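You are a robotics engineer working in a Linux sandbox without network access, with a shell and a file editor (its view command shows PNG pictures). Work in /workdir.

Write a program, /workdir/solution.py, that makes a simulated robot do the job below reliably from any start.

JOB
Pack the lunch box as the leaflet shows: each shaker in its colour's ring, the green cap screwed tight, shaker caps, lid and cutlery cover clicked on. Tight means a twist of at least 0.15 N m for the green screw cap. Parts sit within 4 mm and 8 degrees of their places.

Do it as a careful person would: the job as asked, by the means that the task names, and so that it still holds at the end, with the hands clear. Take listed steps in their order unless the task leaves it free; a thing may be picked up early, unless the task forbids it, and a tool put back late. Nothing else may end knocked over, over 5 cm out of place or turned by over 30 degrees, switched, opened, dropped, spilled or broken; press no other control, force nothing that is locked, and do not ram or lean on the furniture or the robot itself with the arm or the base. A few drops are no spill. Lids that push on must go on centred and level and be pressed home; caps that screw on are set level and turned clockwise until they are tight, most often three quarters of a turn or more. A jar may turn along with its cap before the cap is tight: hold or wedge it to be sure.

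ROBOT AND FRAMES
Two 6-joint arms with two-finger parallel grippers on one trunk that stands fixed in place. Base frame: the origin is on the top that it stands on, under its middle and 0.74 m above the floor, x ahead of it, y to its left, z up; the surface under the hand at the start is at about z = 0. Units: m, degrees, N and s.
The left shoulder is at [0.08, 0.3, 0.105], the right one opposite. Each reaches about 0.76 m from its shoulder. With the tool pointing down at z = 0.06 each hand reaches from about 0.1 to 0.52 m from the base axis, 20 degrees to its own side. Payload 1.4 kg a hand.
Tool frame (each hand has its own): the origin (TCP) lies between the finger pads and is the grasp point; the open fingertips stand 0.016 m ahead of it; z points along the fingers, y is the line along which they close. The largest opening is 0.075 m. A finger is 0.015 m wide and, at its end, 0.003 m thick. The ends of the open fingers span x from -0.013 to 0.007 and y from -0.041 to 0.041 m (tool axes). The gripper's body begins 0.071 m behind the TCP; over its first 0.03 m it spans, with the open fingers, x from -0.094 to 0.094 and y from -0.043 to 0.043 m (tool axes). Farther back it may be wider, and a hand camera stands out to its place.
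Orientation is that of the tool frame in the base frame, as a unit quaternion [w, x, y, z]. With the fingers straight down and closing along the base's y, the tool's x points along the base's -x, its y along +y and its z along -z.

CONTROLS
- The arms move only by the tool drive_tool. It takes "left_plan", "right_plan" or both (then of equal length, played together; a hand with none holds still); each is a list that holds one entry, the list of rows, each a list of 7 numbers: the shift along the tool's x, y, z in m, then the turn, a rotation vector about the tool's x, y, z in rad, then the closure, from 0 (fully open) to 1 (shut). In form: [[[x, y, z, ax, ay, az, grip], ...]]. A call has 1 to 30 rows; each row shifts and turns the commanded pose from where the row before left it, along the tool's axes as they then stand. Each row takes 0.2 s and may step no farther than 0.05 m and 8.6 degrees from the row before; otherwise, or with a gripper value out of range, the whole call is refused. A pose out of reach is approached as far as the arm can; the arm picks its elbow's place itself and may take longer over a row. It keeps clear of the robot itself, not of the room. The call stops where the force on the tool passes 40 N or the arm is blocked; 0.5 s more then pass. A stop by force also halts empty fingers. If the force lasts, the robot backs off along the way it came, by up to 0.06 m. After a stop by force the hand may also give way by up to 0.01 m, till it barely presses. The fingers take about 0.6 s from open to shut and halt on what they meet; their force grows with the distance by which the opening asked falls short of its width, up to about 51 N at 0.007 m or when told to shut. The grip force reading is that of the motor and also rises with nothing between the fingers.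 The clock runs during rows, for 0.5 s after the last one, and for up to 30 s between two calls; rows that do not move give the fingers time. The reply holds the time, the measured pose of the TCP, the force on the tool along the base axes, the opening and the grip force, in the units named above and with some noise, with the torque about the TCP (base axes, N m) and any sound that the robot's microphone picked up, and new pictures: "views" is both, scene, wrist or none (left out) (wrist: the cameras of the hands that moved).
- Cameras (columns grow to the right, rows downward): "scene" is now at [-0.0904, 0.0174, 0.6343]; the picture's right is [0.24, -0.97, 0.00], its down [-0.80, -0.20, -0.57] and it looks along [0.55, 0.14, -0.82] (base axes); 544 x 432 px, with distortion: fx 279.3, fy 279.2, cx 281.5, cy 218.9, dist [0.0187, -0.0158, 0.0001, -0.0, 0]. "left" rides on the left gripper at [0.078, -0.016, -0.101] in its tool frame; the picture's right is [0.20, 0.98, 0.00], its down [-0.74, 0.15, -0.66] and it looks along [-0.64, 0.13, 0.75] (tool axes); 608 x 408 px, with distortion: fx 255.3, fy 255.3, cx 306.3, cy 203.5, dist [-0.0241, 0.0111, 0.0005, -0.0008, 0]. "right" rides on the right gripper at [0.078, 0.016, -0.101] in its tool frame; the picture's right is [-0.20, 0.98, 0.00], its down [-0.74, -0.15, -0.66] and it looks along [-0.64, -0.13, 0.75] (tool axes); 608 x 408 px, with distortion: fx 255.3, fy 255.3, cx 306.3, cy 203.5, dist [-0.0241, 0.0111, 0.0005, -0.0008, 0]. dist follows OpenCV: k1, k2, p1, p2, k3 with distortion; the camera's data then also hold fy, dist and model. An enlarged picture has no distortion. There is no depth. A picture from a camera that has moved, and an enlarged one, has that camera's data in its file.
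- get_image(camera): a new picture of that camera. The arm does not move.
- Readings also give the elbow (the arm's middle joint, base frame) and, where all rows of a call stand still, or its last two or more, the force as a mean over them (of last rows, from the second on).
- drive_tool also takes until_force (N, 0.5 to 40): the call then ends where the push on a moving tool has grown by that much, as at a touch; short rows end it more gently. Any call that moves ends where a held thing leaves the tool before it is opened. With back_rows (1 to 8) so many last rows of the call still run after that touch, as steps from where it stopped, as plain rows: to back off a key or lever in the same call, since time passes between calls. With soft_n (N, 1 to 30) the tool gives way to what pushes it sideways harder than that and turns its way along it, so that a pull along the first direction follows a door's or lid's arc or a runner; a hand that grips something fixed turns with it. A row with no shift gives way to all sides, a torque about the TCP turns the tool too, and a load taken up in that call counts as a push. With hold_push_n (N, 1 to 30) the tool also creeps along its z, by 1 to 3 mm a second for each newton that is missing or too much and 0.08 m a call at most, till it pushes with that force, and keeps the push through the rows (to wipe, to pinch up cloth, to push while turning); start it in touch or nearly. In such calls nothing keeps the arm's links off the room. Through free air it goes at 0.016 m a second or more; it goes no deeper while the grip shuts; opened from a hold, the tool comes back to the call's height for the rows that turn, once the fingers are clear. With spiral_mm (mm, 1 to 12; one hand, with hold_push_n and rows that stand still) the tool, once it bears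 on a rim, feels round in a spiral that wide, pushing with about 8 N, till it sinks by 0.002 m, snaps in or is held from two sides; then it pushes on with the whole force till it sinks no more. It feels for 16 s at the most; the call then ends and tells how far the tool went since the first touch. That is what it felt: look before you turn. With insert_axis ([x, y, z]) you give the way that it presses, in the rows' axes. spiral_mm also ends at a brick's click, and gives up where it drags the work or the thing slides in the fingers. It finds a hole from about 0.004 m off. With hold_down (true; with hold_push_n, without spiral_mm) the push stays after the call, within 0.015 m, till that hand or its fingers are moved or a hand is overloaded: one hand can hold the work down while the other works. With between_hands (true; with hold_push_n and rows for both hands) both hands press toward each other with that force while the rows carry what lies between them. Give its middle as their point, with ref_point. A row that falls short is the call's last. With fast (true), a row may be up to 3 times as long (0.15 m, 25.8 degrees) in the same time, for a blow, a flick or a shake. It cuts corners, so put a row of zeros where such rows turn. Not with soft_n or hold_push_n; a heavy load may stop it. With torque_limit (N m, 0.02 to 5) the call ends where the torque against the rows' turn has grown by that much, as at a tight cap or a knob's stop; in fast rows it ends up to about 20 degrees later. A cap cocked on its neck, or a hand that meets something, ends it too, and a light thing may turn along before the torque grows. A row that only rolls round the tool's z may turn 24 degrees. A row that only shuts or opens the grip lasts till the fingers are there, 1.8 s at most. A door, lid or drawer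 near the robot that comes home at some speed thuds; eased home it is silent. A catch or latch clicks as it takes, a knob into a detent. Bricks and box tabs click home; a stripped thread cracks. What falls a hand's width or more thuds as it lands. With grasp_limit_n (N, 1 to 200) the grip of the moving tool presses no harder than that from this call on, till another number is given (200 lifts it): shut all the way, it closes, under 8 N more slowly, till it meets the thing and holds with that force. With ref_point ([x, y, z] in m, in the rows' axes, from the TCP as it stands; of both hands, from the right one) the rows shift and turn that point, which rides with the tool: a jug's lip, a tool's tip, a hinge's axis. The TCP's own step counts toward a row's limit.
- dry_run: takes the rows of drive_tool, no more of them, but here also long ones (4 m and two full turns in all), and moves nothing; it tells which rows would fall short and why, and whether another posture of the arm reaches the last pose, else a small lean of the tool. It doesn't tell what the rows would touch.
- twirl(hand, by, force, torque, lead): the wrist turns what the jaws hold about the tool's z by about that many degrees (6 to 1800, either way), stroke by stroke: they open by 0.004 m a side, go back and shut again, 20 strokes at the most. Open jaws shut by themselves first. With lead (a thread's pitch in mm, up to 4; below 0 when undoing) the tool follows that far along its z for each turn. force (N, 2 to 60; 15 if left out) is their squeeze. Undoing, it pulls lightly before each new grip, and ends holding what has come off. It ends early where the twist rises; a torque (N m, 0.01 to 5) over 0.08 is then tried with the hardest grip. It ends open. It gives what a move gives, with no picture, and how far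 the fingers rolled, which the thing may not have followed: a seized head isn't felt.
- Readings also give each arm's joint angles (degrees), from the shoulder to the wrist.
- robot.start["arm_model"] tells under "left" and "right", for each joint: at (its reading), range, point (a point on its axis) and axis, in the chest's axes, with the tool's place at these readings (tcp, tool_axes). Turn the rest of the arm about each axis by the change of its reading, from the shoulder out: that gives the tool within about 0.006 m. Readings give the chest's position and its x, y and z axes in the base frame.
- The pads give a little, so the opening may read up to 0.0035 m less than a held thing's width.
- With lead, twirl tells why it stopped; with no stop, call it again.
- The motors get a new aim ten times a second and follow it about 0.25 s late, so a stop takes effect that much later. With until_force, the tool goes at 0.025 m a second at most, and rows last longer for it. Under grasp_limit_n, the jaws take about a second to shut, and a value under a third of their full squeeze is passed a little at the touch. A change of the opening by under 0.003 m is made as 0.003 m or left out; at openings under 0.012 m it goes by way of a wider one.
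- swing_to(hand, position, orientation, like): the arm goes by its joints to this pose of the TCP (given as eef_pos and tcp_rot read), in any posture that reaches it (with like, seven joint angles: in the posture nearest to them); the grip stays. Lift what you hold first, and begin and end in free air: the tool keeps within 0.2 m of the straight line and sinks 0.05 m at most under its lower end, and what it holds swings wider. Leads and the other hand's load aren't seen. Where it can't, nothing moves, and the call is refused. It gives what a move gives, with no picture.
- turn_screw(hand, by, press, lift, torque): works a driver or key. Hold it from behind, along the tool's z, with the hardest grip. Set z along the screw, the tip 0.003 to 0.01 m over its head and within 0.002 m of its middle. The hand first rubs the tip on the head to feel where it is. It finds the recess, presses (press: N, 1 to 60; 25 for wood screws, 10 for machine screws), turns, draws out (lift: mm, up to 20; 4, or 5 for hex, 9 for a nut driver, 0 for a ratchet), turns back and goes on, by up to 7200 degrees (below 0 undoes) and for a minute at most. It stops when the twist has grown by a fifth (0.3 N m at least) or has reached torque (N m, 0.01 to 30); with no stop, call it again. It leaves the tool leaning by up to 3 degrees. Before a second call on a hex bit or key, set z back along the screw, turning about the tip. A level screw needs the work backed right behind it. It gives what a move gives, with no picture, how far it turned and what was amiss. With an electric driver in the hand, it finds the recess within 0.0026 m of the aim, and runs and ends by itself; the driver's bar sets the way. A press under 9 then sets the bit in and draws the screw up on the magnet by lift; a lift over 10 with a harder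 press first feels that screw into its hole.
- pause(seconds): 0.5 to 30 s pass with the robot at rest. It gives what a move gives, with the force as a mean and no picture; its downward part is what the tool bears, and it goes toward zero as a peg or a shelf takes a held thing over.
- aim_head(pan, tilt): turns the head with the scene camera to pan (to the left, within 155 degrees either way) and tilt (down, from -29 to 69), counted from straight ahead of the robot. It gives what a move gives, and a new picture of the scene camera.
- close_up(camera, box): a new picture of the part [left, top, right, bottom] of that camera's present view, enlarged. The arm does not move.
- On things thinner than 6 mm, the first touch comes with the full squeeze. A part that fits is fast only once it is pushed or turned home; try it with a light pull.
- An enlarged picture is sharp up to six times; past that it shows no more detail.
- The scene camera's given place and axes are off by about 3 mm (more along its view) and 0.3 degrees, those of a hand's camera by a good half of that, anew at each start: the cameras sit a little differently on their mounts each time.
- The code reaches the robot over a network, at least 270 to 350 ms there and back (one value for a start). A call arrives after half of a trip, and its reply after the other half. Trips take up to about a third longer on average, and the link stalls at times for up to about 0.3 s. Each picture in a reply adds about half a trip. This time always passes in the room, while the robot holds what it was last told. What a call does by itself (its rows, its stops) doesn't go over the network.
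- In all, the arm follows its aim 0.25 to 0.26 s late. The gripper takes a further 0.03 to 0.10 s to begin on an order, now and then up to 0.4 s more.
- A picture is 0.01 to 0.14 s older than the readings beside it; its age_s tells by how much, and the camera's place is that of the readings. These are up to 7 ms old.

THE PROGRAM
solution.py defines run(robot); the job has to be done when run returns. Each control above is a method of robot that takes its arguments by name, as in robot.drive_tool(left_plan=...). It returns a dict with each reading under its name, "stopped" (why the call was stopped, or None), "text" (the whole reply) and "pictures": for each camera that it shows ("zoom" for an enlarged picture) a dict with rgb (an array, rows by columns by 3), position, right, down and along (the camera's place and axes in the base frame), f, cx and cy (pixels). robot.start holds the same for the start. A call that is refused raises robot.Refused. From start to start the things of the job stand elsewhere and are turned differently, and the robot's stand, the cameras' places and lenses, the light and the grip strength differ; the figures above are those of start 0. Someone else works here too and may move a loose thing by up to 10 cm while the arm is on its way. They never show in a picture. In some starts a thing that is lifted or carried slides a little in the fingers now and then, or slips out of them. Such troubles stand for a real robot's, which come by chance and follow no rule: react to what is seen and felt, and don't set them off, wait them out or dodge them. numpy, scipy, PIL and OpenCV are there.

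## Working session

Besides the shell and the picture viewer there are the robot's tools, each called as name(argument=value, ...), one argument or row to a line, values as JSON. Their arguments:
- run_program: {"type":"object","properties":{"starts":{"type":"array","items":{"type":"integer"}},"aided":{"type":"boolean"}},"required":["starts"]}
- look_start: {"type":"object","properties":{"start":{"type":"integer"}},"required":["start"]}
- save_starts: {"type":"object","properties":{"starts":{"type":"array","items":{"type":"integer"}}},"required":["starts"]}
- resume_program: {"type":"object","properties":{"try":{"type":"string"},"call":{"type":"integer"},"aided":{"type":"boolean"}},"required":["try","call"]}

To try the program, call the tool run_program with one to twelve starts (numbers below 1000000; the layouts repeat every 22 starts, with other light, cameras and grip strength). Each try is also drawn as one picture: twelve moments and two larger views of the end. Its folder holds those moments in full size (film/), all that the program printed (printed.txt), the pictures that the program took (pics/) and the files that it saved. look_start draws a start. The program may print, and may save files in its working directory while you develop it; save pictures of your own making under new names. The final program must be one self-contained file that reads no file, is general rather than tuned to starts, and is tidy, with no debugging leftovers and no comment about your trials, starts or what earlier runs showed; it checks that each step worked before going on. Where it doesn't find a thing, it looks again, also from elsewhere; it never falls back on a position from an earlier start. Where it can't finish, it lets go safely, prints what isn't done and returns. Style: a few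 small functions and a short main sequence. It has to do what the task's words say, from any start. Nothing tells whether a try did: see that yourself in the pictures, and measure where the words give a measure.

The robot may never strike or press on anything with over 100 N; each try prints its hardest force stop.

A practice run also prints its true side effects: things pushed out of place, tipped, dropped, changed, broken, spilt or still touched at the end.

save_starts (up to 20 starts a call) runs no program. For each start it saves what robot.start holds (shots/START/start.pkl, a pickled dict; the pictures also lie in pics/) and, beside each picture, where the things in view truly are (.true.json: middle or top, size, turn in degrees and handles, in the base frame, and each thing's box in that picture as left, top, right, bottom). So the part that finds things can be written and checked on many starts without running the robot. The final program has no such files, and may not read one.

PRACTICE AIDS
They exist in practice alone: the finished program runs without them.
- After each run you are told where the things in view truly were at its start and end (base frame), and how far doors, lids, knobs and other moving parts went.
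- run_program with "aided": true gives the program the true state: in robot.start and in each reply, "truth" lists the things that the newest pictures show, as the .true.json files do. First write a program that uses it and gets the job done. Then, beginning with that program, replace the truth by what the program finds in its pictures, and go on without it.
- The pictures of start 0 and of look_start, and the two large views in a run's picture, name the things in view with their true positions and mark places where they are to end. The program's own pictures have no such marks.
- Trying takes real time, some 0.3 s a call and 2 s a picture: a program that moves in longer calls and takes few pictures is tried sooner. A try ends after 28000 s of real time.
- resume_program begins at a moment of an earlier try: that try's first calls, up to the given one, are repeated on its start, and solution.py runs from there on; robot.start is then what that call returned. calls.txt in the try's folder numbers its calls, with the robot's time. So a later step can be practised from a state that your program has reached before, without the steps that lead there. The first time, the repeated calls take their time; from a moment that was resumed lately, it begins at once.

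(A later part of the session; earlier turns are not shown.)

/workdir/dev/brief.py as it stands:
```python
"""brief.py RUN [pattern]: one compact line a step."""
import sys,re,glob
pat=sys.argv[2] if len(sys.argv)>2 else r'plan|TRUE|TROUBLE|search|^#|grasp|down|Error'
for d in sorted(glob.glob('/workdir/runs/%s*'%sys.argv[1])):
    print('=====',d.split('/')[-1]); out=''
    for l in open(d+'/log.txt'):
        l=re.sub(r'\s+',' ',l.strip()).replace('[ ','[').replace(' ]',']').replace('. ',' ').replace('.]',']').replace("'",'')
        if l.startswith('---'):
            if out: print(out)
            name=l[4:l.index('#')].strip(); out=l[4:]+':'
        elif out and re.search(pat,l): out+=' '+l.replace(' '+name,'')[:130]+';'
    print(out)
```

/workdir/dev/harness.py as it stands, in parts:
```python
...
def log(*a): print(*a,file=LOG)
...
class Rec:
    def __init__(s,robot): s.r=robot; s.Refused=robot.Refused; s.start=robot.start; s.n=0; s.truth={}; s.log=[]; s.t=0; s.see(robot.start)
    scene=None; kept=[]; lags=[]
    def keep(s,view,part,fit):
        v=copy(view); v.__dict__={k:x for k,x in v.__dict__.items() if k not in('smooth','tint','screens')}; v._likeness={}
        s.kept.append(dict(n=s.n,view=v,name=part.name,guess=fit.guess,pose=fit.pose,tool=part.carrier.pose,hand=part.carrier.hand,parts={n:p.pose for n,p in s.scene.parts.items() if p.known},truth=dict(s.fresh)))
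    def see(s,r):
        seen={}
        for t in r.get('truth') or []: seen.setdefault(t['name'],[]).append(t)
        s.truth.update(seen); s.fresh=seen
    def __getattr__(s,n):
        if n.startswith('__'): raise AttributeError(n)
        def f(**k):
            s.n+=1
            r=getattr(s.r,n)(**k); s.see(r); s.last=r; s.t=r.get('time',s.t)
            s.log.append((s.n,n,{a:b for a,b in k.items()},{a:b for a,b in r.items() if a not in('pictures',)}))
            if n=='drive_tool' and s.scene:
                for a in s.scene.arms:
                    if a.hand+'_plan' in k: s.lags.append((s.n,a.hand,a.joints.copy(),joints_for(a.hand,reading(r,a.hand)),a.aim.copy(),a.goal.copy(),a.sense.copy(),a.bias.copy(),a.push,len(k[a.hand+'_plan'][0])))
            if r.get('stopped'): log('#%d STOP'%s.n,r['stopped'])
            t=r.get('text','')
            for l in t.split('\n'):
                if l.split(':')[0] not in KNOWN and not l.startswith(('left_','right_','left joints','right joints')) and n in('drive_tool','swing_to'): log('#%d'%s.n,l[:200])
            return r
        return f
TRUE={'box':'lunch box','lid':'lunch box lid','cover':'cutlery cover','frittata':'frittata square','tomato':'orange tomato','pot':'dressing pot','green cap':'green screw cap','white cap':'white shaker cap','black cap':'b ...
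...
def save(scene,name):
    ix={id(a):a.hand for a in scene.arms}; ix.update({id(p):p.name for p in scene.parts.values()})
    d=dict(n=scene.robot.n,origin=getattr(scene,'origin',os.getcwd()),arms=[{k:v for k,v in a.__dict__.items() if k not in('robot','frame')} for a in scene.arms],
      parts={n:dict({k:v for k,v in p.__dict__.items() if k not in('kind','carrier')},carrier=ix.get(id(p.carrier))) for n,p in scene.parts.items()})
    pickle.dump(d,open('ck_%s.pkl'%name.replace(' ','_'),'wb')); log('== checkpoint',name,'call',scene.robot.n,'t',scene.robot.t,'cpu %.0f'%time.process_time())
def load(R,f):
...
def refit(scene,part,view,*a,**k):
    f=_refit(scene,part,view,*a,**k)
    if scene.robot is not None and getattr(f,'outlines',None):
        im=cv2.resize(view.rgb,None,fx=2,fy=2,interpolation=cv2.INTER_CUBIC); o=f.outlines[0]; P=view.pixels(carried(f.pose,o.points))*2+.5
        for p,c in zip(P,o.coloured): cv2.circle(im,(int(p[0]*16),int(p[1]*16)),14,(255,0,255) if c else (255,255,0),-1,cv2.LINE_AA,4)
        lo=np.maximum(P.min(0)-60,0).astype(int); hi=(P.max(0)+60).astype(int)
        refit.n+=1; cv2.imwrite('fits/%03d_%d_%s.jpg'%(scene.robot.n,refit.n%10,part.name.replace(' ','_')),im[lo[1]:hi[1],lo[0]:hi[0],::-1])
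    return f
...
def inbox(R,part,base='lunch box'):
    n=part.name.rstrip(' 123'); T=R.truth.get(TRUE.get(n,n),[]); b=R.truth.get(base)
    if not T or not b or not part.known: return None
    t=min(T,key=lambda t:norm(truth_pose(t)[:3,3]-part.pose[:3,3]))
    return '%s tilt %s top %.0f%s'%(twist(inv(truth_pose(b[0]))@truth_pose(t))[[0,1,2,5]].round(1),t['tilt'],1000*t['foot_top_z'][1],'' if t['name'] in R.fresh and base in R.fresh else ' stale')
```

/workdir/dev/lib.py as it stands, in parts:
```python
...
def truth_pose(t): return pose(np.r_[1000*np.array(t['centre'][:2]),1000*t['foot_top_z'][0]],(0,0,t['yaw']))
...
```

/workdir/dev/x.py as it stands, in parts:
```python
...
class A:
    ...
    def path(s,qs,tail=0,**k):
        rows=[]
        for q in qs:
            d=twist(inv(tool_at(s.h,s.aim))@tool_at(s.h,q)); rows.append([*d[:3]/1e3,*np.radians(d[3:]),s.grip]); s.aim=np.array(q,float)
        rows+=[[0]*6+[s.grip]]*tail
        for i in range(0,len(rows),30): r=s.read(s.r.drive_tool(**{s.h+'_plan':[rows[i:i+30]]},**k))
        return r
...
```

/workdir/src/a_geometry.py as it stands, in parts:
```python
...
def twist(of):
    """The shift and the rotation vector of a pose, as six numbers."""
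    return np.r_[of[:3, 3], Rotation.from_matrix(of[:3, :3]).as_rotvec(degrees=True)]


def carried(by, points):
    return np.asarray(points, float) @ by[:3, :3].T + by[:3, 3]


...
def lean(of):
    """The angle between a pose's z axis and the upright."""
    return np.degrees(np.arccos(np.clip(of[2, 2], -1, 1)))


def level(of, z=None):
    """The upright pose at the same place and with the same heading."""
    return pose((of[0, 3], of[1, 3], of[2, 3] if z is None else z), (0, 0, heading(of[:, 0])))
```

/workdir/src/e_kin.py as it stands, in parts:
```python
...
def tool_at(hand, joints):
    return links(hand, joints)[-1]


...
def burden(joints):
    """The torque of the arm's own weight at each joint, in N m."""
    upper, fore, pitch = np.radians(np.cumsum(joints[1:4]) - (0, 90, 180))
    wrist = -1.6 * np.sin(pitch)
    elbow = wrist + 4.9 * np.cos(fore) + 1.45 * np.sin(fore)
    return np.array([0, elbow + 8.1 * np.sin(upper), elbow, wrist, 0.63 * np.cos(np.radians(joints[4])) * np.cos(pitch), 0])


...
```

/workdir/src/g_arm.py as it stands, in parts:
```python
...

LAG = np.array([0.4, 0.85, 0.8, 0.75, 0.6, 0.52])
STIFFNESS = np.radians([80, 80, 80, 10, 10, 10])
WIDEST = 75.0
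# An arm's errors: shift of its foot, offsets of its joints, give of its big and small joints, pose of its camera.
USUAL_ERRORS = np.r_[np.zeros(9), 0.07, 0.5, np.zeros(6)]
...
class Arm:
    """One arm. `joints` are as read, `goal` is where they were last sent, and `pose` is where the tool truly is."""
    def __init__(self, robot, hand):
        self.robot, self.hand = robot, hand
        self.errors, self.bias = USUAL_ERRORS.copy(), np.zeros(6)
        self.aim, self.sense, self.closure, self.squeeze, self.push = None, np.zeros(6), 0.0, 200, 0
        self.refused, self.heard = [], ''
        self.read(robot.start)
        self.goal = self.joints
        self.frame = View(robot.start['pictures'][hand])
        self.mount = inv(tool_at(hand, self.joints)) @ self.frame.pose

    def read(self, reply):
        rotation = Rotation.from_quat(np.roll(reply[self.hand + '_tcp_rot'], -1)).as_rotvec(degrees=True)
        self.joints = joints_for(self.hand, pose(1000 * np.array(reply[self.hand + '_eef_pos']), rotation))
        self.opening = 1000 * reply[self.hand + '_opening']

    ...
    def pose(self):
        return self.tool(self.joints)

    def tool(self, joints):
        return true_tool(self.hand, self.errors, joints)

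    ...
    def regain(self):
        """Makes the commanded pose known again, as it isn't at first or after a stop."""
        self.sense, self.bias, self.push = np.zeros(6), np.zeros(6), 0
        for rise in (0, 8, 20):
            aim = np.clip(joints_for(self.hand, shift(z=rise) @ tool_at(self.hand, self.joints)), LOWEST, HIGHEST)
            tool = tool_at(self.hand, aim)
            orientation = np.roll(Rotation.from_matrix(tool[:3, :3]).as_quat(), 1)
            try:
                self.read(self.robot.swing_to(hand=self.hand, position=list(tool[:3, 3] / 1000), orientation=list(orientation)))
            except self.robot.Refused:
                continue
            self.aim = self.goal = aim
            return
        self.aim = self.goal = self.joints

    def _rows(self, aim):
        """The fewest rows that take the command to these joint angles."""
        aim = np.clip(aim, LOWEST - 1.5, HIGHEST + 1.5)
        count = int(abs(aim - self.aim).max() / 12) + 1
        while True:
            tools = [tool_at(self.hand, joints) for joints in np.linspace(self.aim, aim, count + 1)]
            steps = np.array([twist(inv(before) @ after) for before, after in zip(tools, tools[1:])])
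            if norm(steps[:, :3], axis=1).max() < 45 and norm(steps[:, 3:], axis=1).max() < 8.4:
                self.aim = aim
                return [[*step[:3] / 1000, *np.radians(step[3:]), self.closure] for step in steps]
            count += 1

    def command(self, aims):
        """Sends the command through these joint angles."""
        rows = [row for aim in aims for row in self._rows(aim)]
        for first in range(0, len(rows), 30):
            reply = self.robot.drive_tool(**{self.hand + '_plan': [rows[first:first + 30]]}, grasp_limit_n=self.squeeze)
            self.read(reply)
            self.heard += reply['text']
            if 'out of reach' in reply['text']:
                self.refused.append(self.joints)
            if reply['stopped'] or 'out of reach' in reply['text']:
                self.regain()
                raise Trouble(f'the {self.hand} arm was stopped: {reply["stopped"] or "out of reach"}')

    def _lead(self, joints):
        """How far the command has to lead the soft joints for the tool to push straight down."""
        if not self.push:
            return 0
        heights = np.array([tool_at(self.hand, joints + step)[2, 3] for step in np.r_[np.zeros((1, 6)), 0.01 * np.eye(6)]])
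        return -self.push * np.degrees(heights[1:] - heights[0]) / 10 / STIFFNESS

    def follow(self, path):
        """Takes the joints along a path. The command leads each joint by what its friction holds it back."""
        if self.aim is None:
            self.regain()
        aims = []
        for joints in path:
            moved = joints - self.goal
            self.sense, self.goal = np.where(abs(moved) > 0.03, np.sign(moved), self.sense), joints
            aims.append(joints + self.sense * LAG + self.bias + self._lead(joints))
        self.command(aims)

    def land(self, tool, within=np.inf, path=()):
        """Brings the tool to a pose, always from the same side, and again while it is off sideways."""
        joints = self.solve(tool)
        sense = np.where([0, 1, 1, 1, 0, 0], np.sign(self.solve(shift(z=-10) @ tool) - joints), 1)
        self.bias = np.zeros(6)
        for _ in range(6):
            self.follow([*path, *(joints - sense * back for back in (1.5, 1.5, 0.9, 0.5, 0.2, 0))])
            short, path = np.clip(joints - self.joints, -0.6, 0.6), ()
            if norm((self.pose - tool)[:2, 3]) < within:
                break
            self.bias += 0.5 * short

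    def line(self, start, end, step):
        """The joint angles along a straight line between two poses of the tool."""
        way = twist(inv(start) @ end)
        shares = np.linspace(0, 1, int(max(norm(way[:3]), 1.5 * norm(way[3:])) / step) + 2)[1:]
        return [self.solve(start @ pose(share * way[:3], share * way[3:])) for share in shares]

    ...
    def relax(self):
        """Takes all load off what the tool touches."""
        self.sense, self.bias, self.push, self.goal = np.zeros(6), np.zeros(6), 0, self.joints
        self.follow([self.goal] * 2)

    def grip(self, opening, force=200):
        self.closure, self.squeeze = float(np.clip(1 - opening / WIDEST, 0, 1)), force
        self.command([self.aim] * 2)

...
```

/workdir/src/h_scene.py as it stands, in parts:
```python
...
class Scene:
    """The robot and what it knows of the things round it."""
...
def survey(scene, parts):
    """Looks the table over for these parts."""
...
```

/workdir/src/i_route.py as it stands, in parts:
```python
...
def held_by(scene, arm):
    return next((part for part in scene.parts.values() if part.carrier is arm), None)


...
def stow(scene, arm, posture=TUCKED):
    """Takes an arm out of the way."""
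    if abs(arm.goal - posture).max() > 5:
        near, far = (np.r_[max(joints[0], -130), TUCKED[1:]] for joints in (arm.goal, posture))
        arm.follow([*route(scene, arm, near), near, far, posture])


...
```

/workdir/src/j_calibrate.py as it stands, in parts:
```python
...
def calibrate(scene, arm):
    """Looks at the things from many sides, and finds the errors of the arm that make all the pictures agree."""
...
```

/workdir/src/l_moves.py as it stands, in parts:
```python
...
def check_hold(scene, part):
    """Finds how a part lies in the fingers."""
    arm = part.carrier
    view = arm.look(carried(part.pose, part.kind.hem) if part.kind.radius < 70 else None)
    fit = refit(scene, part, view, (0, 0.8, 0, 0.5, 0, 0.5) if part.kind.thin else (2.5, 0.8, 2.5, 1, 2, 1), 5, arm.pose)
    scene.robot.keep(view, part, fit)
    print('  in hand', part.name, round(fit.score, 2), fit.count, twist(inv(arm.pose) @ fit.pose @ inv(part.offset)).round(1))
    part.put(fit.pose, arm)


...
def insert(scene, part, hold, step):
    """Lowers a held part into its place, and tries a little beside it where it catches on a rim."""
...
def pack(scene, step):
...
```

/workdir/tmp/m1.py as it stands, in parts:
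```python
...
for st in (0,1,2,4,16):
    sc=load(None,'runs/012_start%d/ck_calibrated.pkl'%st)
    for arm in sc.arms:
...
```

View /workdir/tmp/a.png

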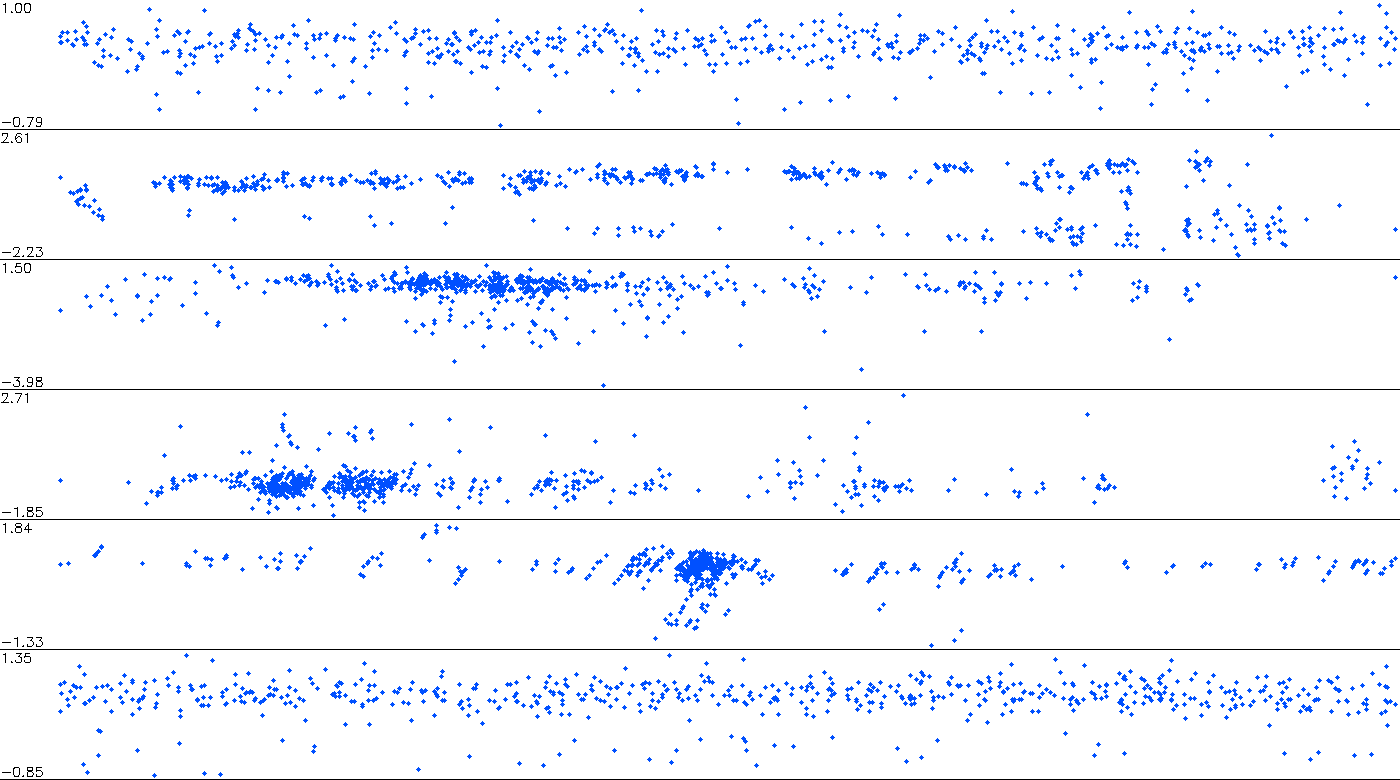

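```bash
cd /workdir; cat > tmp/k1.py <<'E'
import sys,glob; sys.path.insert(0,'/workdir/dev')
import os; os.chdir('/workdir/tmp')
from harness import *
for d in sorted(glob.glob('/workdir/runs/018*')):
    log_=pickle.load(open(d+'/log.pkl','rb'))
    K=pickle.load(open(d+'/kept.pkl','rb'))
    for k in K:
        n=k['name'].rstrip(' 123'); T=k['truth'].get(TRUE.get(n,n),[])
        box=[t for m,nm,kk,r in log_ if m<=k['n'] for t in r.get('truth') or [] if t['name']=='lunch box'][-1]
        if not T: continue
        B=truth_pose(box); kind=THINGS[k['name']]
        t=min(T,key=lambda t:norm(np.array(t['centre'])*1000-k['pose'][:3,3]))
        mid=(kind.points.min(0)+kind.points.max(0))/2
        true=carried(k['parts']['box']@inv(B),1000*np.array(t['centre']))
        R=k['tool'][:3,:3].T
        print(d[-2:],k['n'],k['hand'][0],'%-14s'%k['name'],'guess',(R@(carried(k['guess'],mid)-true)).round(1),'fit',(R@(carried(k['pose'],mid)-true)).round(1),'lean %.1f/%.1f'%(lean(k['guess']),lean(k['pose'])),t['tilt'],t['size'] if 'size' in t else '')
print(t)
E
python3 tmp/k1.py
```

```text
t1 92 l long divider   guess [ 1.8  1.6 -0.5] fit [ 1.8  1.3 -0.5] lean 0.2/0.2 1 [0.219, 0.003, 0.036]
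t1 119 l short divider  guess [ 1.3  0.3 -0.9] fit [ 1.3 -0.6 -0.9] lean 0.6/0.6 1 [0.139, 0.003, 0.036]
t1 156 l frittata 2     guess [-0.7 -1.2  0.1] fit [-0.8 -0.4  1.1] lean 0.7/0.4 0 [0.043, 0.043, 0.03]
18 95 l long divider   guess [3.7 2.5 0.5] fit [3.7 2.6 0.5] lean 0.5/0.5 1 [0.219, 0.003, 0.036]
18 127 l short divider  guess [-0.2  0.9 -2.3] fit [-0.2  0.5 -2.3] lean 0.7/0.6 0 [0.139, 0.003, 0.036]
18 155 r frittata 1     guess [ 2.6  0.9 -7.2] fit [0.6 1.6 0.3] lean 0.3/1.2 2 [0.043, 0.043, 0.03]
18 175 l frittata 1     guess [1.3 0.1 0.6] fit [0.5 0.8 1. ] lean 1.0/2.4 2 [0.043, 0.043, 0.03]
18 199 l frittata 2     guess [ 0.3 -0.1  0.7] fit [-0.  -0.1  2.4] lean 1.0/1.1 2 [0.043, 0.043, 0.03]
18 223 l ice pack       guess [-0.5 -1.3  1.6] fit [-0.2 -0.6  1. ] lean 1.8/1.1 2 [0.092, 0.046, 0.036]
t7 90 l long divider   guess [ 2.8  1.2 -1.6] fit [ 2.8  1.5 -1.6] lean 0.1/0.3 1 [0.219, 0.003, 0.036]
t7 120 l short divider  guess [ 0.2  1.3 -0.6] fit [ 0.2  1.5 -0.6] lean 0.8/0.9 0 [0.139, 0.003, 0.036]
t7 145 l frittata 1     guess [0.  0.8 2.1] fit [-0.9  0.9  2.6] lean 1.0/1.5 2 [0.043, 0.043, 0.03]
t7 178 l ice pack       guess [-0.7  0.5  2. ] fit [-0.7 -0.1  1.8] lean 1.1/2.2 2 [0.092, 0.046, 0.036]
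t7 200 r tomato 1       guess [ 4.2  0.1 -0.4] fit [-2.8 -1.4 10.6] lean 0.7/0.6 1 [0.024, 0.024, 0.024]
t7 222 r tomato 2       guess [ 0.5 -1.1 -0.9] fit [ 0.8 -0.5 -0.8] lean 1.1/1.3 1 [0.024, 0.024, 0.024]
t7 249 r tomato 3       guess [ 0.6 -0.8  0.4] fit [-1.1 -1.   1.8] lean 1.1/2.6 3 [0.024, 0.024, 0.024]
t7 274 r pepper shaker  guess [ 2.4 -1.3 -4.3] fit [-1.  -0.9  0.2] lean 1.0/2.4 2 [0.02, 0.02, 0.043]
t7 287 r pepper shaker  guess [-1.  -0.3  0.7] fit [-1.4 -0.6  1.5] lean 2.6/3.6 4 [0.02, 0.02, 0.043]
t7 300 r pepper shaker  guess [-1.8 -0.5  1. ] fit [-0.9 -0.1  0.1] lean 3.7/4.7 4 [0.02, 0.02, 0.043]
t7 314 r pepper shaker  guess [0.7 0.8 1. ] fit [-0.1  0.5  0.5] lean 4.8/4.9 4 [0.02, 0.02, 0.043]
t7 328 r pepper shaker  guess [-1.3  0.1 -0.8] fit [-0.6  0.4 -0.1] lean 4.9/4.9 4 [0.02, 0.02, 0.043]
t7 343 r pepper shaker  guess [-0.2  0.4  0.5] fit [0.  0.1 0.2] lean 4.6/4.6 4 [0.02, 0.02, 0.043]
t9 92 l long divider   guess [ 0.5 -0.3  1.5] fit [0.5 0.6 1.5] lean 0.4/0.7 0 [0.219, 0.003, 0.036]
t9 122 l short divider  guess [-1.4 -0.  -0.7] fit [-1.4  0.2 -0.7] lean 0.7/0.8 0 [0.139, 0.003, 0.036]
t9 151 l frittata 1     guess [-2.6  0.1  1.7] fit [-2.2  0.7  1.9] lean 1.2/3.1 1 [0.043, 0.043, 0.03]
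t9 179 l frittata 2     guess [-0.3 -0.7 -5.5] fit [-0.8 -0.5  1.8] lean 0.8/2.9 5 [0.043, 0.043, 0.03]
t9 201 r ice pack       guess [0.4 1.1 0.8] fit [-0.1  0.9  1.5] lean 0.5/1.5 1 [0.092, 0.046, 0.036]
t9 222 l ice pack       guess [-2.9 -0.2  3. ] fit [-1.4  0.5  2.4] lean 0.8/0.8 1 [0.092, 0.046, 0.036]
t9 250 l tomato 1       guess [ 1.2  1.4 -0.9] fit [ 2.3  2.4 -2.2] lean 0.7/0.1 2 [0.024, 0.024, 0.024]
t9 280 l tomato 2       guess [-0.5 -1.1  1.9] fit [-4.5  1.1  8.1] lean 1.1/0.8 1 [0.024, 0.024, 0.024]
t9 310 l tomato 3       guess [-1.3  0.6 -1.5] fit [ 1.8  0.7 -3.8] lean 1.1/1.3 99 [0.024, 0.024, 0.024]
t9 346 l salt shaker    guess [-2.3  1.2  3.6] fit [-0.7  1.9 -0.1] lean 0.7/1.3 1 [0.02, 0.02, 0.043]
{'name': 'salt shaker', 'centre': [0.335, 0.205, 0.082], 'size': [0.02, 0.02, 0.043], 'yaw': -12.0, 'tilt': 1, 'foot_top_z': [0.06, 0.104]}
```

```bash
cd /workdir; python3 dev/mont.py 4 0.45 runs/018_start7/fits/200_*tomato* runs/018_start7/fits/222_*tom* runs/018_start9/fits/280_*tom* runs/018_start9/fits/310_*tom* runs/018_start9/fits/179_*frit* runs/018_start18/fits/199_*frit* runs/018_start9/fits/222_*ice* runs/018_start9/fits/346_*salt*
```

```text
(no output)
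```

View /workdir/tmp/a.png

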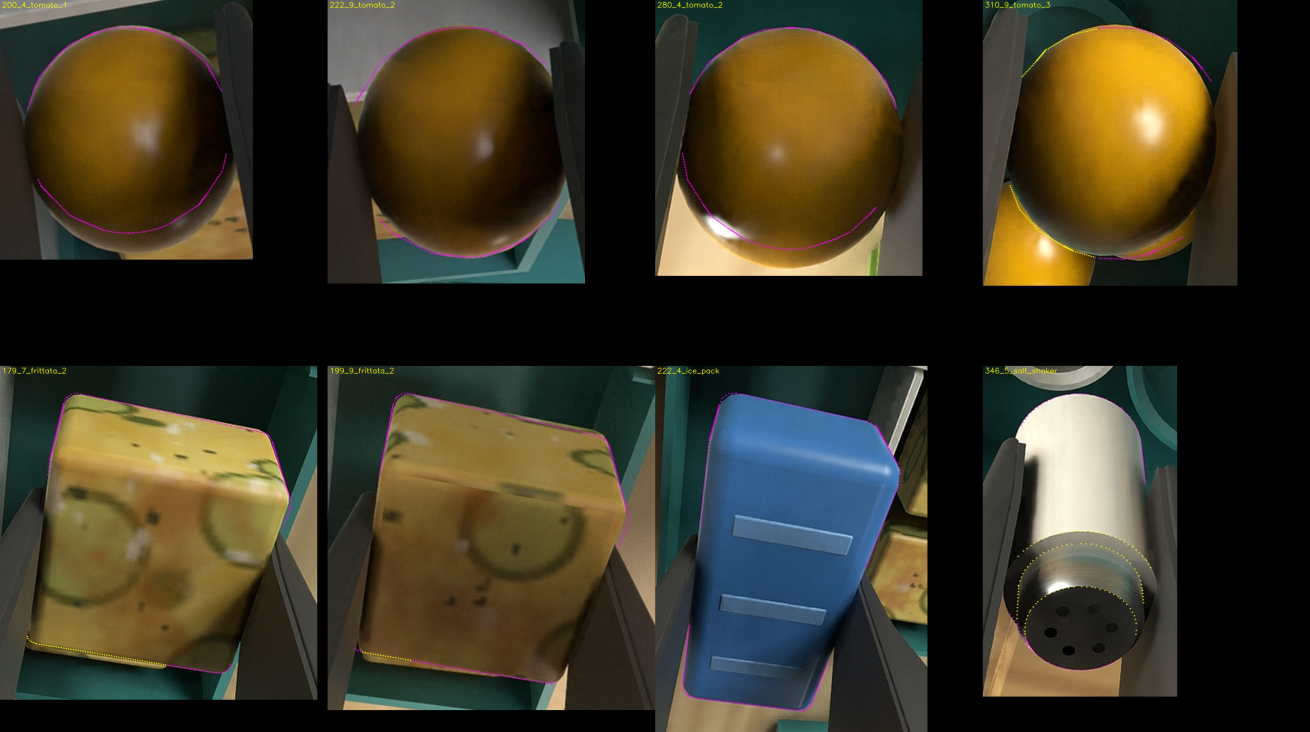

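```bash
cd /workdir; python3 - <<'E'
import re
s=open('src/g_arm.py').read()
s=s.replace("LAG = np.array([0.4, 0.85, 0.8, 0.75, 0.6, 0.52])\n","LAG = np.array([0.45, 0.55, 0.7, 0.8, 0.8, 0.68])\n")
s=s.replace("self.errors, self.bias = USUAL_ERRORS.copy(), np.zeros(6)\n","self.errors, self.lag = USUAL_ERRORS.copy(), {way: LAG.copy() for way in (-1, 1)}\n")
s=s.replace("self.sense, self.bias, self.push = np.zeros(6), np.zeros(6), 0\n","self.sense, self.push = np.zeros(6), 0\n")
s=s.replace("self.sense, self.bias, self.push, self.goal = np.zeros(6), np.zeros(6), 0, self.joints","self.sense, self.push, self.goal = np.zeros(6), 0, self.joints")
s=s.replace("""            self.aim = self.goal = aim
            return
        self.aim = self.goal = self.joints
""","""            self.aim, self.goal, self.sent = aim, aim, tool
            return
        self.aim, self.goal, self.sent = self.joints, self.joints, tool_at(self.hand, self.joints)
""")
old=s[s.index("    def _rows(self, aim):"):s.index("    def command(self, aims):")]
new='''    def _rows(self, aim):
        """The fewest rows that take the command to these joint angles. The robot takes rows to four decimals."""
        aim = np.clip(aim, LOWEST - 1.5, HIGHEST + 1.5)
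        for count in range(int(abs(aim - self.aim).max() / 12) + 1, 200):
            sent, rows = self.sent, []
            for joints in np.linspace(self.aim, aim, count + 1)[1:]:
                rows.append((twist(inv(sent) @ tool_at(self.hand, joints)) * ROW_UNITS).round(4))
                sent = sent @ pose(*np.split(rows[-1] / ROW_UNITS, 2))
            if (norm(np.reshape(rows / ROW_UNITS, (-1, 2, 3)), axis=2) < (45, 8.4)).all():
                break
        self.aim, self.sent = aim, sent
        return [[*row, self.closure] for row in rows]

'''
s=s.replace(old,new)
s=s.replace("WIDEST = 75.0\n","ROW_UNITS = np.repeat([0.001, np.pi / 180], 3)\nWIDEST = 75.0\n")
s=s.replace("aims.append(joints + self.sense * LAG + self.bias + self._lead(joints))","""lag = np.where(self.sense > 0, self.lag[1], self.lag[-1]) + (0, 0.055 * abs(burden(joints)[1]), 0, 0, 0, 0)
            aims.append(joints + self.sense * lag + self._lead(joints))""")
old=s[s.index("        self.bias = np.zeros(6)\n        for _ in range(6):"):s.index("    def line(self")]
new='''        for _ in range(6):
            self.follow([*path, *(joints - sense * back for back in (1.5, 1.5, 0.9, 0.5, 0.2, 0))])
            for way, lag in self.lag.items():
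                lag += 0.25 * (sense == way) * way * np.clip(joints - self.joints, -0.5, 0.5)
            if norm((self.pose - tool)[:2, 3]) < within:
                break
            path = ()

'''
s=s.replace(old,new)
s=s.replace("""            tool = tool_at(self.hand, aim)
            orientation""","""            tool = tool_at(self.hand, aim)
            tool[:3, 3] = tool[:3, 3].round(1)
            orientation""")
s=s.replace("self.aim, self.sense, self.closure, self.squeeze, self.push = None, np.zeros(6), 0.0, 200, 0","self.aim, self.sent, self.sense, self.closure, self.squeeze, self.push = None, None, np.zeros(6), 0.0, 200, 0")
open('src/g_arm.py','w').write(s)
s=open('src/l_moves.py').read()
s=s.replace("fit = refit(scene, part, view, (0, 0.8, 0, 0.5, 0, 0.5) if part.kind.thin else (2.5, 0.8, 2.5, 1, 2, 1), 5, arm.pose)",
"""loose = (0, 0.8, 0, 0.5, 0, 0.5) if part.kind.thin else (2.5, 0.8, 0, 0, 0, 0) if part.kind is TOMATO else (2.5, 0.8, 2.5, 1, 2, 1)
    fit = refit(scene, part, view, loose, 5, arm.pose)""")
open('src/l_moves.py','w').write(s)
s=open('dev/harness.py').read()
s=s.replace("a.bias.copy()","0").replace("scene=None; kept=[]; lags=[]","scene=None").replace("s.t=0; s.see(robot.start)","s.t=0; s.kept=[]; s.lags=[]; s.see(robot.start)")
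open('dev/harness.py','w').write(s)
E
cat > solution.py <<'E'
import sys; sys.path.insert(0,'/workdir/dev')
from harness import *
@main
def run(R):
    scene=R.scene=Scene(R)
    for arm in scene.arms: stow(scene,arm,PARKED)
    survey(scene,scene.parts.values())
    for arm in scene.arms: calibrate(scene,arm)
    save(scene,'calibrated')
    for step in STEPS[8:]:
        log('---',step.part,'#',R.n)
        if not scene[step.part].known or not scene[step.base].known or (step.base!='box' and scene[step.base].carrier is None): continue
        for attempt in range(2):
            try: pack(scene,step); break
            except Trouble as e:
                log('TROUBLE',e)
                for a in scene.arms:
                    p=held_by(scene,a)
                    if p:
                        a.grip(75); p.put(level(p.pose,0)); p.doubt=7
                if not scene[step.part].known: break
        log('  TRUE',inbox(R,scene[step.part])); save(scene,step.part)
E
```

```text
(no output)
```

run_program(
  starts=[0,1,7,18],
  aided=true,
)

```text
start 0: the program ran to its end; ended at 1047 s after 512 calls; force stops 0; side effects: none; picture: runs/019_start0/film.png
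truly, at the start (base frame, m): lunch box middle [0.305, 0.249, 0.021], turned -97.0 degrees; long divider middle [0.486, 0.246, 0.024], turned -85.0 degrees; short divider middle [0.442, 0.242, 0.024], turned -85.0 degrees; ice pack middle [0.428, -0.124, 0.018], turned -92.0 degrees; frittata square middle [0.173, 0.139, 0.015], turned 85.0 degrees; frittata square middle [0.542, -0.154, 0.015], turned -13.0 degrees; orange tomato middle [0.558, -0.073, 0.012], turned -99.0 degrees; orange tomato middle [0.595, -0.019, 0.012], turned -143.0 degrees; orange tomato middle [0.414, 0.068, 0.018], turned 116.0 degrees; dressing pot middle [0.128, -0.135, 0.022], turned -170.0 degrees; salt shaker middle [0.121, 0.18, 0.022], turned -119.0 degrees; pepper shaker middle [0.278, 0.008, 0.022], turned 177.0 degrees; travel fork middle [0.421, 0.471, 0.016], turned -118.0 degrees; travel spoon middle [0.468, 0.446, 0.016], turned -118.0 degrees; green screw cap middle [0.248, -0.052, 0.008], turned 171.0 degrees; white shaker cap middle [0.099, 0.098, 0.006], turned -153.0 degrees
truly, at the end (base frame, m): lunch box middle [0.306, 0.247, 0.021], turned -98.0 degrees; long divider middle [0.486, 0.246, 0.024], turned -85.0 degrees; short divider middle [0.442, 0.242, 0.024], turned -85.0 degrees; ice pack middle [0.428, -0.124, 0.018], turned -92.0 degrees; frittata square middle [0.173, 0.139, 0.015], turned 85.0 degrees; frittata square middle [0.542, -0.154, 0.015], turned -13.0 degrees; orange tomato middle [0.558, -0.073, 0.012], turned -99.0 degrees; orange tomato middle [0.414, 0.068, 0.018], turned 116.0 degrees; travel fork middle [0.412, 0.474, 0.016], turned -117.0 degrees; travel spoon middle [0.319, 0.248, 0.063], turned -97.0 degrees; lunch box lid middle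 [0.306, 0.247, 0.054], turned 82.0 degrees; cutlery cover middle [0.595, 0.642, 0.011], turned -81.0 degrees; cutlery rest middle [0.445, 0.461, 0.006], turned -118.0 degrees; frittata wedge middle [0.272, -0.38, 0.025], turned 0.0 degrees; leaflet middle [0.639, 0.25, 0.133], turned -90.0 degrees; serving platter middle [0.365, -0.59, 0.008], turned -90.0 degrees
calls 512 t 1046.0 cpu 48

start 1: the program ran to its end; ended at 1197 s after 588 calls; force stops 0; side effects: none; picture: runs/019_start1/film.png
truly, at the start (base frame, m): lunch box middle [0.306, 0.266, 0.021], turned -87.0 degrees; long divider middle [0.487, 0.261, 0.024], turned -100.0 degrees; short divider middle [0.443, 0.268, 0.024], turned -100.0 degrees; ice pack middle [0.302, -0.003, 0.018], turned -110.0 degrees; frittata square middle [0.251, 0.101, 0.015], turned 41.0 degrees; frittata square middle [0.355, -0.144, 0.015], turned -114.0 degrees; orange tomato middle [0.418, 0.142, 0.012], turned -32.0 degrees; orange tomato middle [0.484, 0.101, 0.018], turned -19.0 degrees; orange tomato middle [0.375, -0.027, 0.018], turned -167.0 degrees; dressing pot middle [0.086, 0.125, 0.022], turned 34.0 degrees; salt shaker middle [0.285, -0.127, 0.022], turned 106.0 degrees; pepper shaker middle [0.183, 0.112, 0.022], turned -82.0 degrees; travel fork middle [0.411, 0.468, 0.016], turned -91.0 degrees; travel spoon middle [0.464, 0.467, 0.016], turned -91.0 degrees; green screw cap middle [0.135, -0.139, 0.008], turned 99.0 degrees; white shaker cap middle [0.539, -0.104, 0.006], turned -162.0 degrees
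truly, at the end (base frame, m): lunch box middle [0.305, 0.264, 0.021], turned -87.0 degrees; long divider middle [0.487, 0.261, 0.024], turned -100.0 degrees; short divider middle [0.443, 0.268, 0.024], turned -100.0 degrees; ice pack middle [0.302, -0.003, 0.018], turned -110.0 degrees; frittata square middle [0.251, 0.101, 0.015], turned 41.0 degrees; frittata square middle [0.355, -0.144, 0.015], turned -114.0 degrees; orange tomato middle [0.418, 0.142, 0.012], turned -32.0 degrees; orange tomato middle [0.484, 0.101, 0.018], turned -19.0 degrees; orange tomato middle [0.375, -0.027, 0.018], turned -167.0 degrees; travel fork middle [0.294, 0.261, 0.063], turned -87.0 degrees; travel spoon middle [0.32, 0.265, 0.063], turned -89.0 degrees; white shaker cap middle [0.56, -0.088, 0.006], turned -152.0 degrees; lunch box lid middle [0.305, 0.264, 0.054], turned -87.0 degrees; cutlery cover middle [0.305, 0.255, 0.08], turned 93.0 degrees; divider holder middle [0.465, 0.264, 0.009], turned -100.0 degrees; cutlery rest middle [0.438, 0.47, 0.006], turned -91.0 degrees
calls 588 t 1196.0 cpu 59

start 7: the program ran to its end; ended at 1199 s after 594 calls; force stops 0; side effects: none; picture: runs/019_start7/film.png
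truly, at the start (base frame, m): lunch box middle [0.3, 0.132, 0.021], turned -91.0 degrees; long divider middle [0.487, 0.163, 0.024], turned -77.0 degrees; short divider middle [0.444, 0.153, 0.024], turned -77.0 degrees; ice pack middle [0.315, -0.055, 0.018], turned -90.0 degrees; frittata square middle [0.431, -0.011, 0.019], turned 37.0 degrees; frittata square middle [0.25, -0.063, 0.015], turned -98.0 degrees; orange tomato middle [0.576, -0.112, 0.012], turned -27.0 degrees; orange tomato middle [0.508, -0.128, 0.018], turned -76.0 degrees; orange tomato middle [0.362, -0.218, 0.012], turned -68.0 degrees; dressing pot middle [0.136, 0.048, 0.022], turned -99.0 degrees; salt shaker middle [0.252, -0.143, 0.022], turned 76.0 degrees; pepper shaker middle [0.542, -0.226, 0.022], turned -44.0 degrees; travel fork middle [0.428, 0.376, 0.016], turned -69.0 degrees; travel spoon middle [0.478, 0.395, 0.016], turned -69.0 degrees; green screw cap middle [0.148, 0.175, 0.008], turned -144.0 degrees; white shaker cap middle [0.114, -0.156, 0.006], turned -32.0 degrees
truly, at the end (base frame, m): lunch box middle [0.301, 0.133, 0.021], turned -91.0 degrees; long divider middle [0.487, 0.163, 0.024], turned -77.0 degrees; short divider middle [0.444, 0.153, 0.024], turned -77.0 degrees; ice pack middle [0.315, -0.055, 0.018], turned -90.0 degrees; frittata square middle [0.431, -0.011, 0.019], turned 37.0 degrees; frittata square middle [0.25, -0.063, 0.015], turned -98.0 degrees; orange tomato middle [0.576, -0.112, 0.012], turned -27.0 degrees; orange tomato middle [0.508, -0.128, 0.018], turned -76.0 degrees; orange tomato middle [0.362, -0.218, 0.012], turned -68.0 degrees; travel fork middle [0.289, 0.132, 0.065], turned -87.0 degrees; travel spoon middle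 [0.315, 0.13, 0.063], turned -93.0 degrees; lunch box lid middle [0.301, 0.133, 0.054], turned 89.0 degrees; cutlery cover middle [0.301, 0.133, 0.077], turned 89.0 degrees; divider holder middle [0.466, 0.158, 0.009], turned -77.0 degrees; frittata plate middle [0.399, -0.089, 0.003], turned -87.0 degrees; cutlery rest middle [0.452, 0.388, 0.006], turned -69.0 degrees
calls 594 t 1198.2 cpu 54

start 18: the program ran to its end; ended at 780 s after 359 calls; force stops 0; side effects: none; picture: runs/019_start18/film.png
truly, at the start (base frame, m): lunch box middle [0.295, 0.193, 0.021], turned -92.0 degrees; long divider middle [0.489, 0.166, 0.024], turned -82.0 degrees; short divider middle [0.446, 0.16, 0.024], turned -82.0 degrees; ice pack middle [0.069, 0.138, 0.018], turned 163.0 degrees; frittata square middle [0.462, -0.159, 0.021], turned -57.0 degrees; frittata square middle [0.396, 0.026, 0.015], turned -103.0 degrees; orange tomato middle [0.074, -0.066, 0.012], turned 169.0 degrees; orange tomato middle [0.339, -0.24, 0.012], turned -149.0 degrees; orange tomato middle [0.392, -0.168, 0.018], turned -160.0 degrees; dressing pot middle [0.294, -0.132, 0.022], turned -131.0 degrees; salt shaker middle [0.178, -0.065, 0.022], turned -109.0 degrees; pepper shaker middle [0.098, -0.129, 0.022], turned -171.0 degrees; travel fork middle [0.415, 0.422, 0.016], turned -95.0 degrees; travel spoon middle [0.468, 0.418, 0.016], turned -95.0 degrees; green screw cap middle [0.182, -0.207, 0.008], turned -3.0 degrees; white shaker cap middle [0.464, -0.25, 0.006], turned -19.0 degrees
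truly, at the end (base frame, m): lunch box middle [0.294, 0.193, 0.021], turned -92.0 degrees; long divider middle [0.489, 0.166, 0.024], turned -82.0 degrees; short divider middle [0.446, 0.16, 0.024], turned -82.0 degrees; ice pack middle [0.069, 0.138, 0.018], turned 163.0 degrees; frittata square middle [0.396, 0.026, 0.015], turned -103.0 degrees; orange tomato middle [0.074, -0.066, 0.012], turned 169.0 degrees; orange tomato middle [0.339, -0.24, 0.012], turned -149.0 degrees; dressing pot middle [0.329, 0.163, 0.026], turned 25.0 degrees; salt shaker middle [0.327, 0.125, 0.026], turned -124.0 degrees; pepper shaker middle [0.327, 0.097, 0.026], turned -123.0 degrees; travel fork middle [0.415, 0.422, 0.016], turned -95.0 degrees; green screw cap middle [0.329, 0.163, 0.046], turned 105.0 degrees; white shaker cap middle [0.473, -0.246, 0.006], turned -19.0 degrees; black shaker cap middle [0.327, 0.097, 0.046], turned -47.0 degrees; lunch box lid middle [0.235, 0.499, 0.02], turned 34.0 degrees; cutlery cover middle [0.618, 0.569, 0.011], turned -19.0 degrees
calls 359 t 779.7 cpu 47
```

```bash
cd /workdir; python3 dev/brief.py 019 'TRUE|TROUBLE|^#|search|Error'
```

```text
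===== 019_start0
pepper shaker # 81: TRUE [95.5 34.9 4 56] tilt 0 top 47;
salt shaker # 104: TRUE [67.2 35.5 4 105] tilt 0 top 47;
pot # 126: TRUE [28.9 35.8 4 130] tilt 0 top 48;
black cap # 151: #173 heard: snap; TRUE [95.5 34.9 40 164] tilt 0 top 52;
white cap # 179: #200 heard: snap; TRUE [67.2 35.5 40 -76] tilt 0 top 52;
green cap # 208: search 0.6 192 [-1.5 1.3 0 -0 0 0]; TRUE [29.4 35.4 38 18] tilt 0 top 53;
lid # 375: #400 heard: snap; TRUE [-44.1 55.4 76 -140] tilt 1 top 119 stale;
spoon # 407: #419 STOP stopped in row 4 (left hand): the held thing left the tool; the commanded pose is now the measured one; #419 stopped in row 4 (left hand): the held thing left the tool; the commanded pose is now the measured one; TROUBLE the left arm was stopped: stopped in row 4 (left hand): the held thing left the tool; the commanded pose is now the measur; TROUBLE the does not go into its place; TRUE [-2.8 12.7 59 1] tilt 0 top 67;
fork # 488: TROUBLE the fingers missed the; search 0.15 205 [1 -8.4 0.1 -0 0 -0]; #508 STOP stopped in row 4 (left hand): the held thing left the tool; the commanded pose is now the measured one; #508 stopped in row 4 (left hand): the held thing left the tool; the commanded pose is now the measured one; TROUBLE the left arm was stopped: stopped in row 4 (left hand): the held thing left the tool; the commanded pose is now the measur; TRUE [-239.5 73.4 12 -19] tilt 0 top 20;
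cover # 510: search 0.05 492 None; TROUBLE the is not where it was; TRUE None;
===== 019_start1
pepper shaker # 79: TRUE [95 36.1 4 159] tilt 0 top 47;
salt shaker # 102: TRUE [67 35.5 4 166] tilt 0 top 47;
pot # 124: TRUE [28.9 35.5 4 94] tilt 0 top 48;
black cap # 148: #168 heard: snap; TRUE [86.9 34.5 38 -164] tilt 14 top 56;
white cap # 175: TROUBLE the fingers missed the; search 0.17 87 [14 8.6 0.5 -0 -0 -0]; TROUBLE the fingers missed the; TRUE [366.8 235.1 0 -65] tilt 0 top 12;
green cap # 198: search 0.56 190 [0.6 -1.5 0 -0 0 -0]; TRUE [29 36.5 38 -13] tilt 0 top 53;
lid # 383: #409 heard: snap; TRUE [-41 58.2 72 40] tilt 1 top 116 stale;
spoon # 416: TROUBLE the does not go into its place; TROUBLE no hand can get at the; TRUE [-0.2 15 59 -2] tilt 0 top 67;
fork # 485: TROUBLE the does not go into its place; TROUBLE no hand can get at the; TRUE [3.4 -11.2 59 0] tilt 0 top 67;
cover # 553: search 0.03 362 [-76.7 -22.2 -0 0 0 0.4]; TRUE None;
===== 019_start18
pepper shaker # 79: TRUE [95.8 35.4 4 -35] tilt 0 top 47;
salt shaker # 100: TRUE [66.8 35.4 4 -34] tilt 0 top 47;
pot # 122: search 0.64 327 [0.4 3.9 1 -0 0 0]; TRUE [28.8 35 4 169] tilt 0 top 48;
black cap # 146: #166 heard: snap; TRUE [94.8 36.3 40 45] tilt 0 top 52;
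white cap # 172: TROUBLE the fingers missed the; TROUBLE the fingers missed the; TRUE [432.5 193.2 0 73] tilt 0 top 12;
green cap # 191: search box 0.23 807 None; TROUBLE the box is not where it was; TRUE None;
lid # 359:
spoon # 359:
fork # 359:
cover # 359:
===== 019_start7
pepper shaker # 77: TRUE [95.4 34.7 4 121] tilt 0 top 47;
salt shaker # 101: TRUE [66.4 35.2 4 -149] tilt 0 top 47;
pot # 122: TRUE [28.4 35.5 4 -24] tilt 0 top 48;
black cap # 147: #169 heard: snap; TRUE [242 -109.8 0 -111] tilt 0 top 12 stale;
white cap # 177: #218 heard: snap; TRUE [66.4 35.2 40 58] tilt 0 top 52;
green cap # 225: TRUE [29.4 35.5 38 14] tilt 0 top 53;
lid # 391: #414 heard: snap; TRUE [0 0 34 180] tilt 0 top 73;
spoon # 421: TROUBLE the does not go into its place; TROUBLE no hand can get at the; TRUE [2.8 14.1 59 -2] tilt 0 top 67;
fork # 491: TROUBLE the does not go into its place; TROUBLE no hand can get at the; TRUE [1.2 -11 55 6] tilt 127 top 78;
cover # 560: #561 left hand out of reach, approached as far as the arm can: row 13 (row 13: the arm cant take that pose from this posture; shor; TROUBLE the left arm was stopped: out of reach; #586 heard: snap; TRUE None;
```

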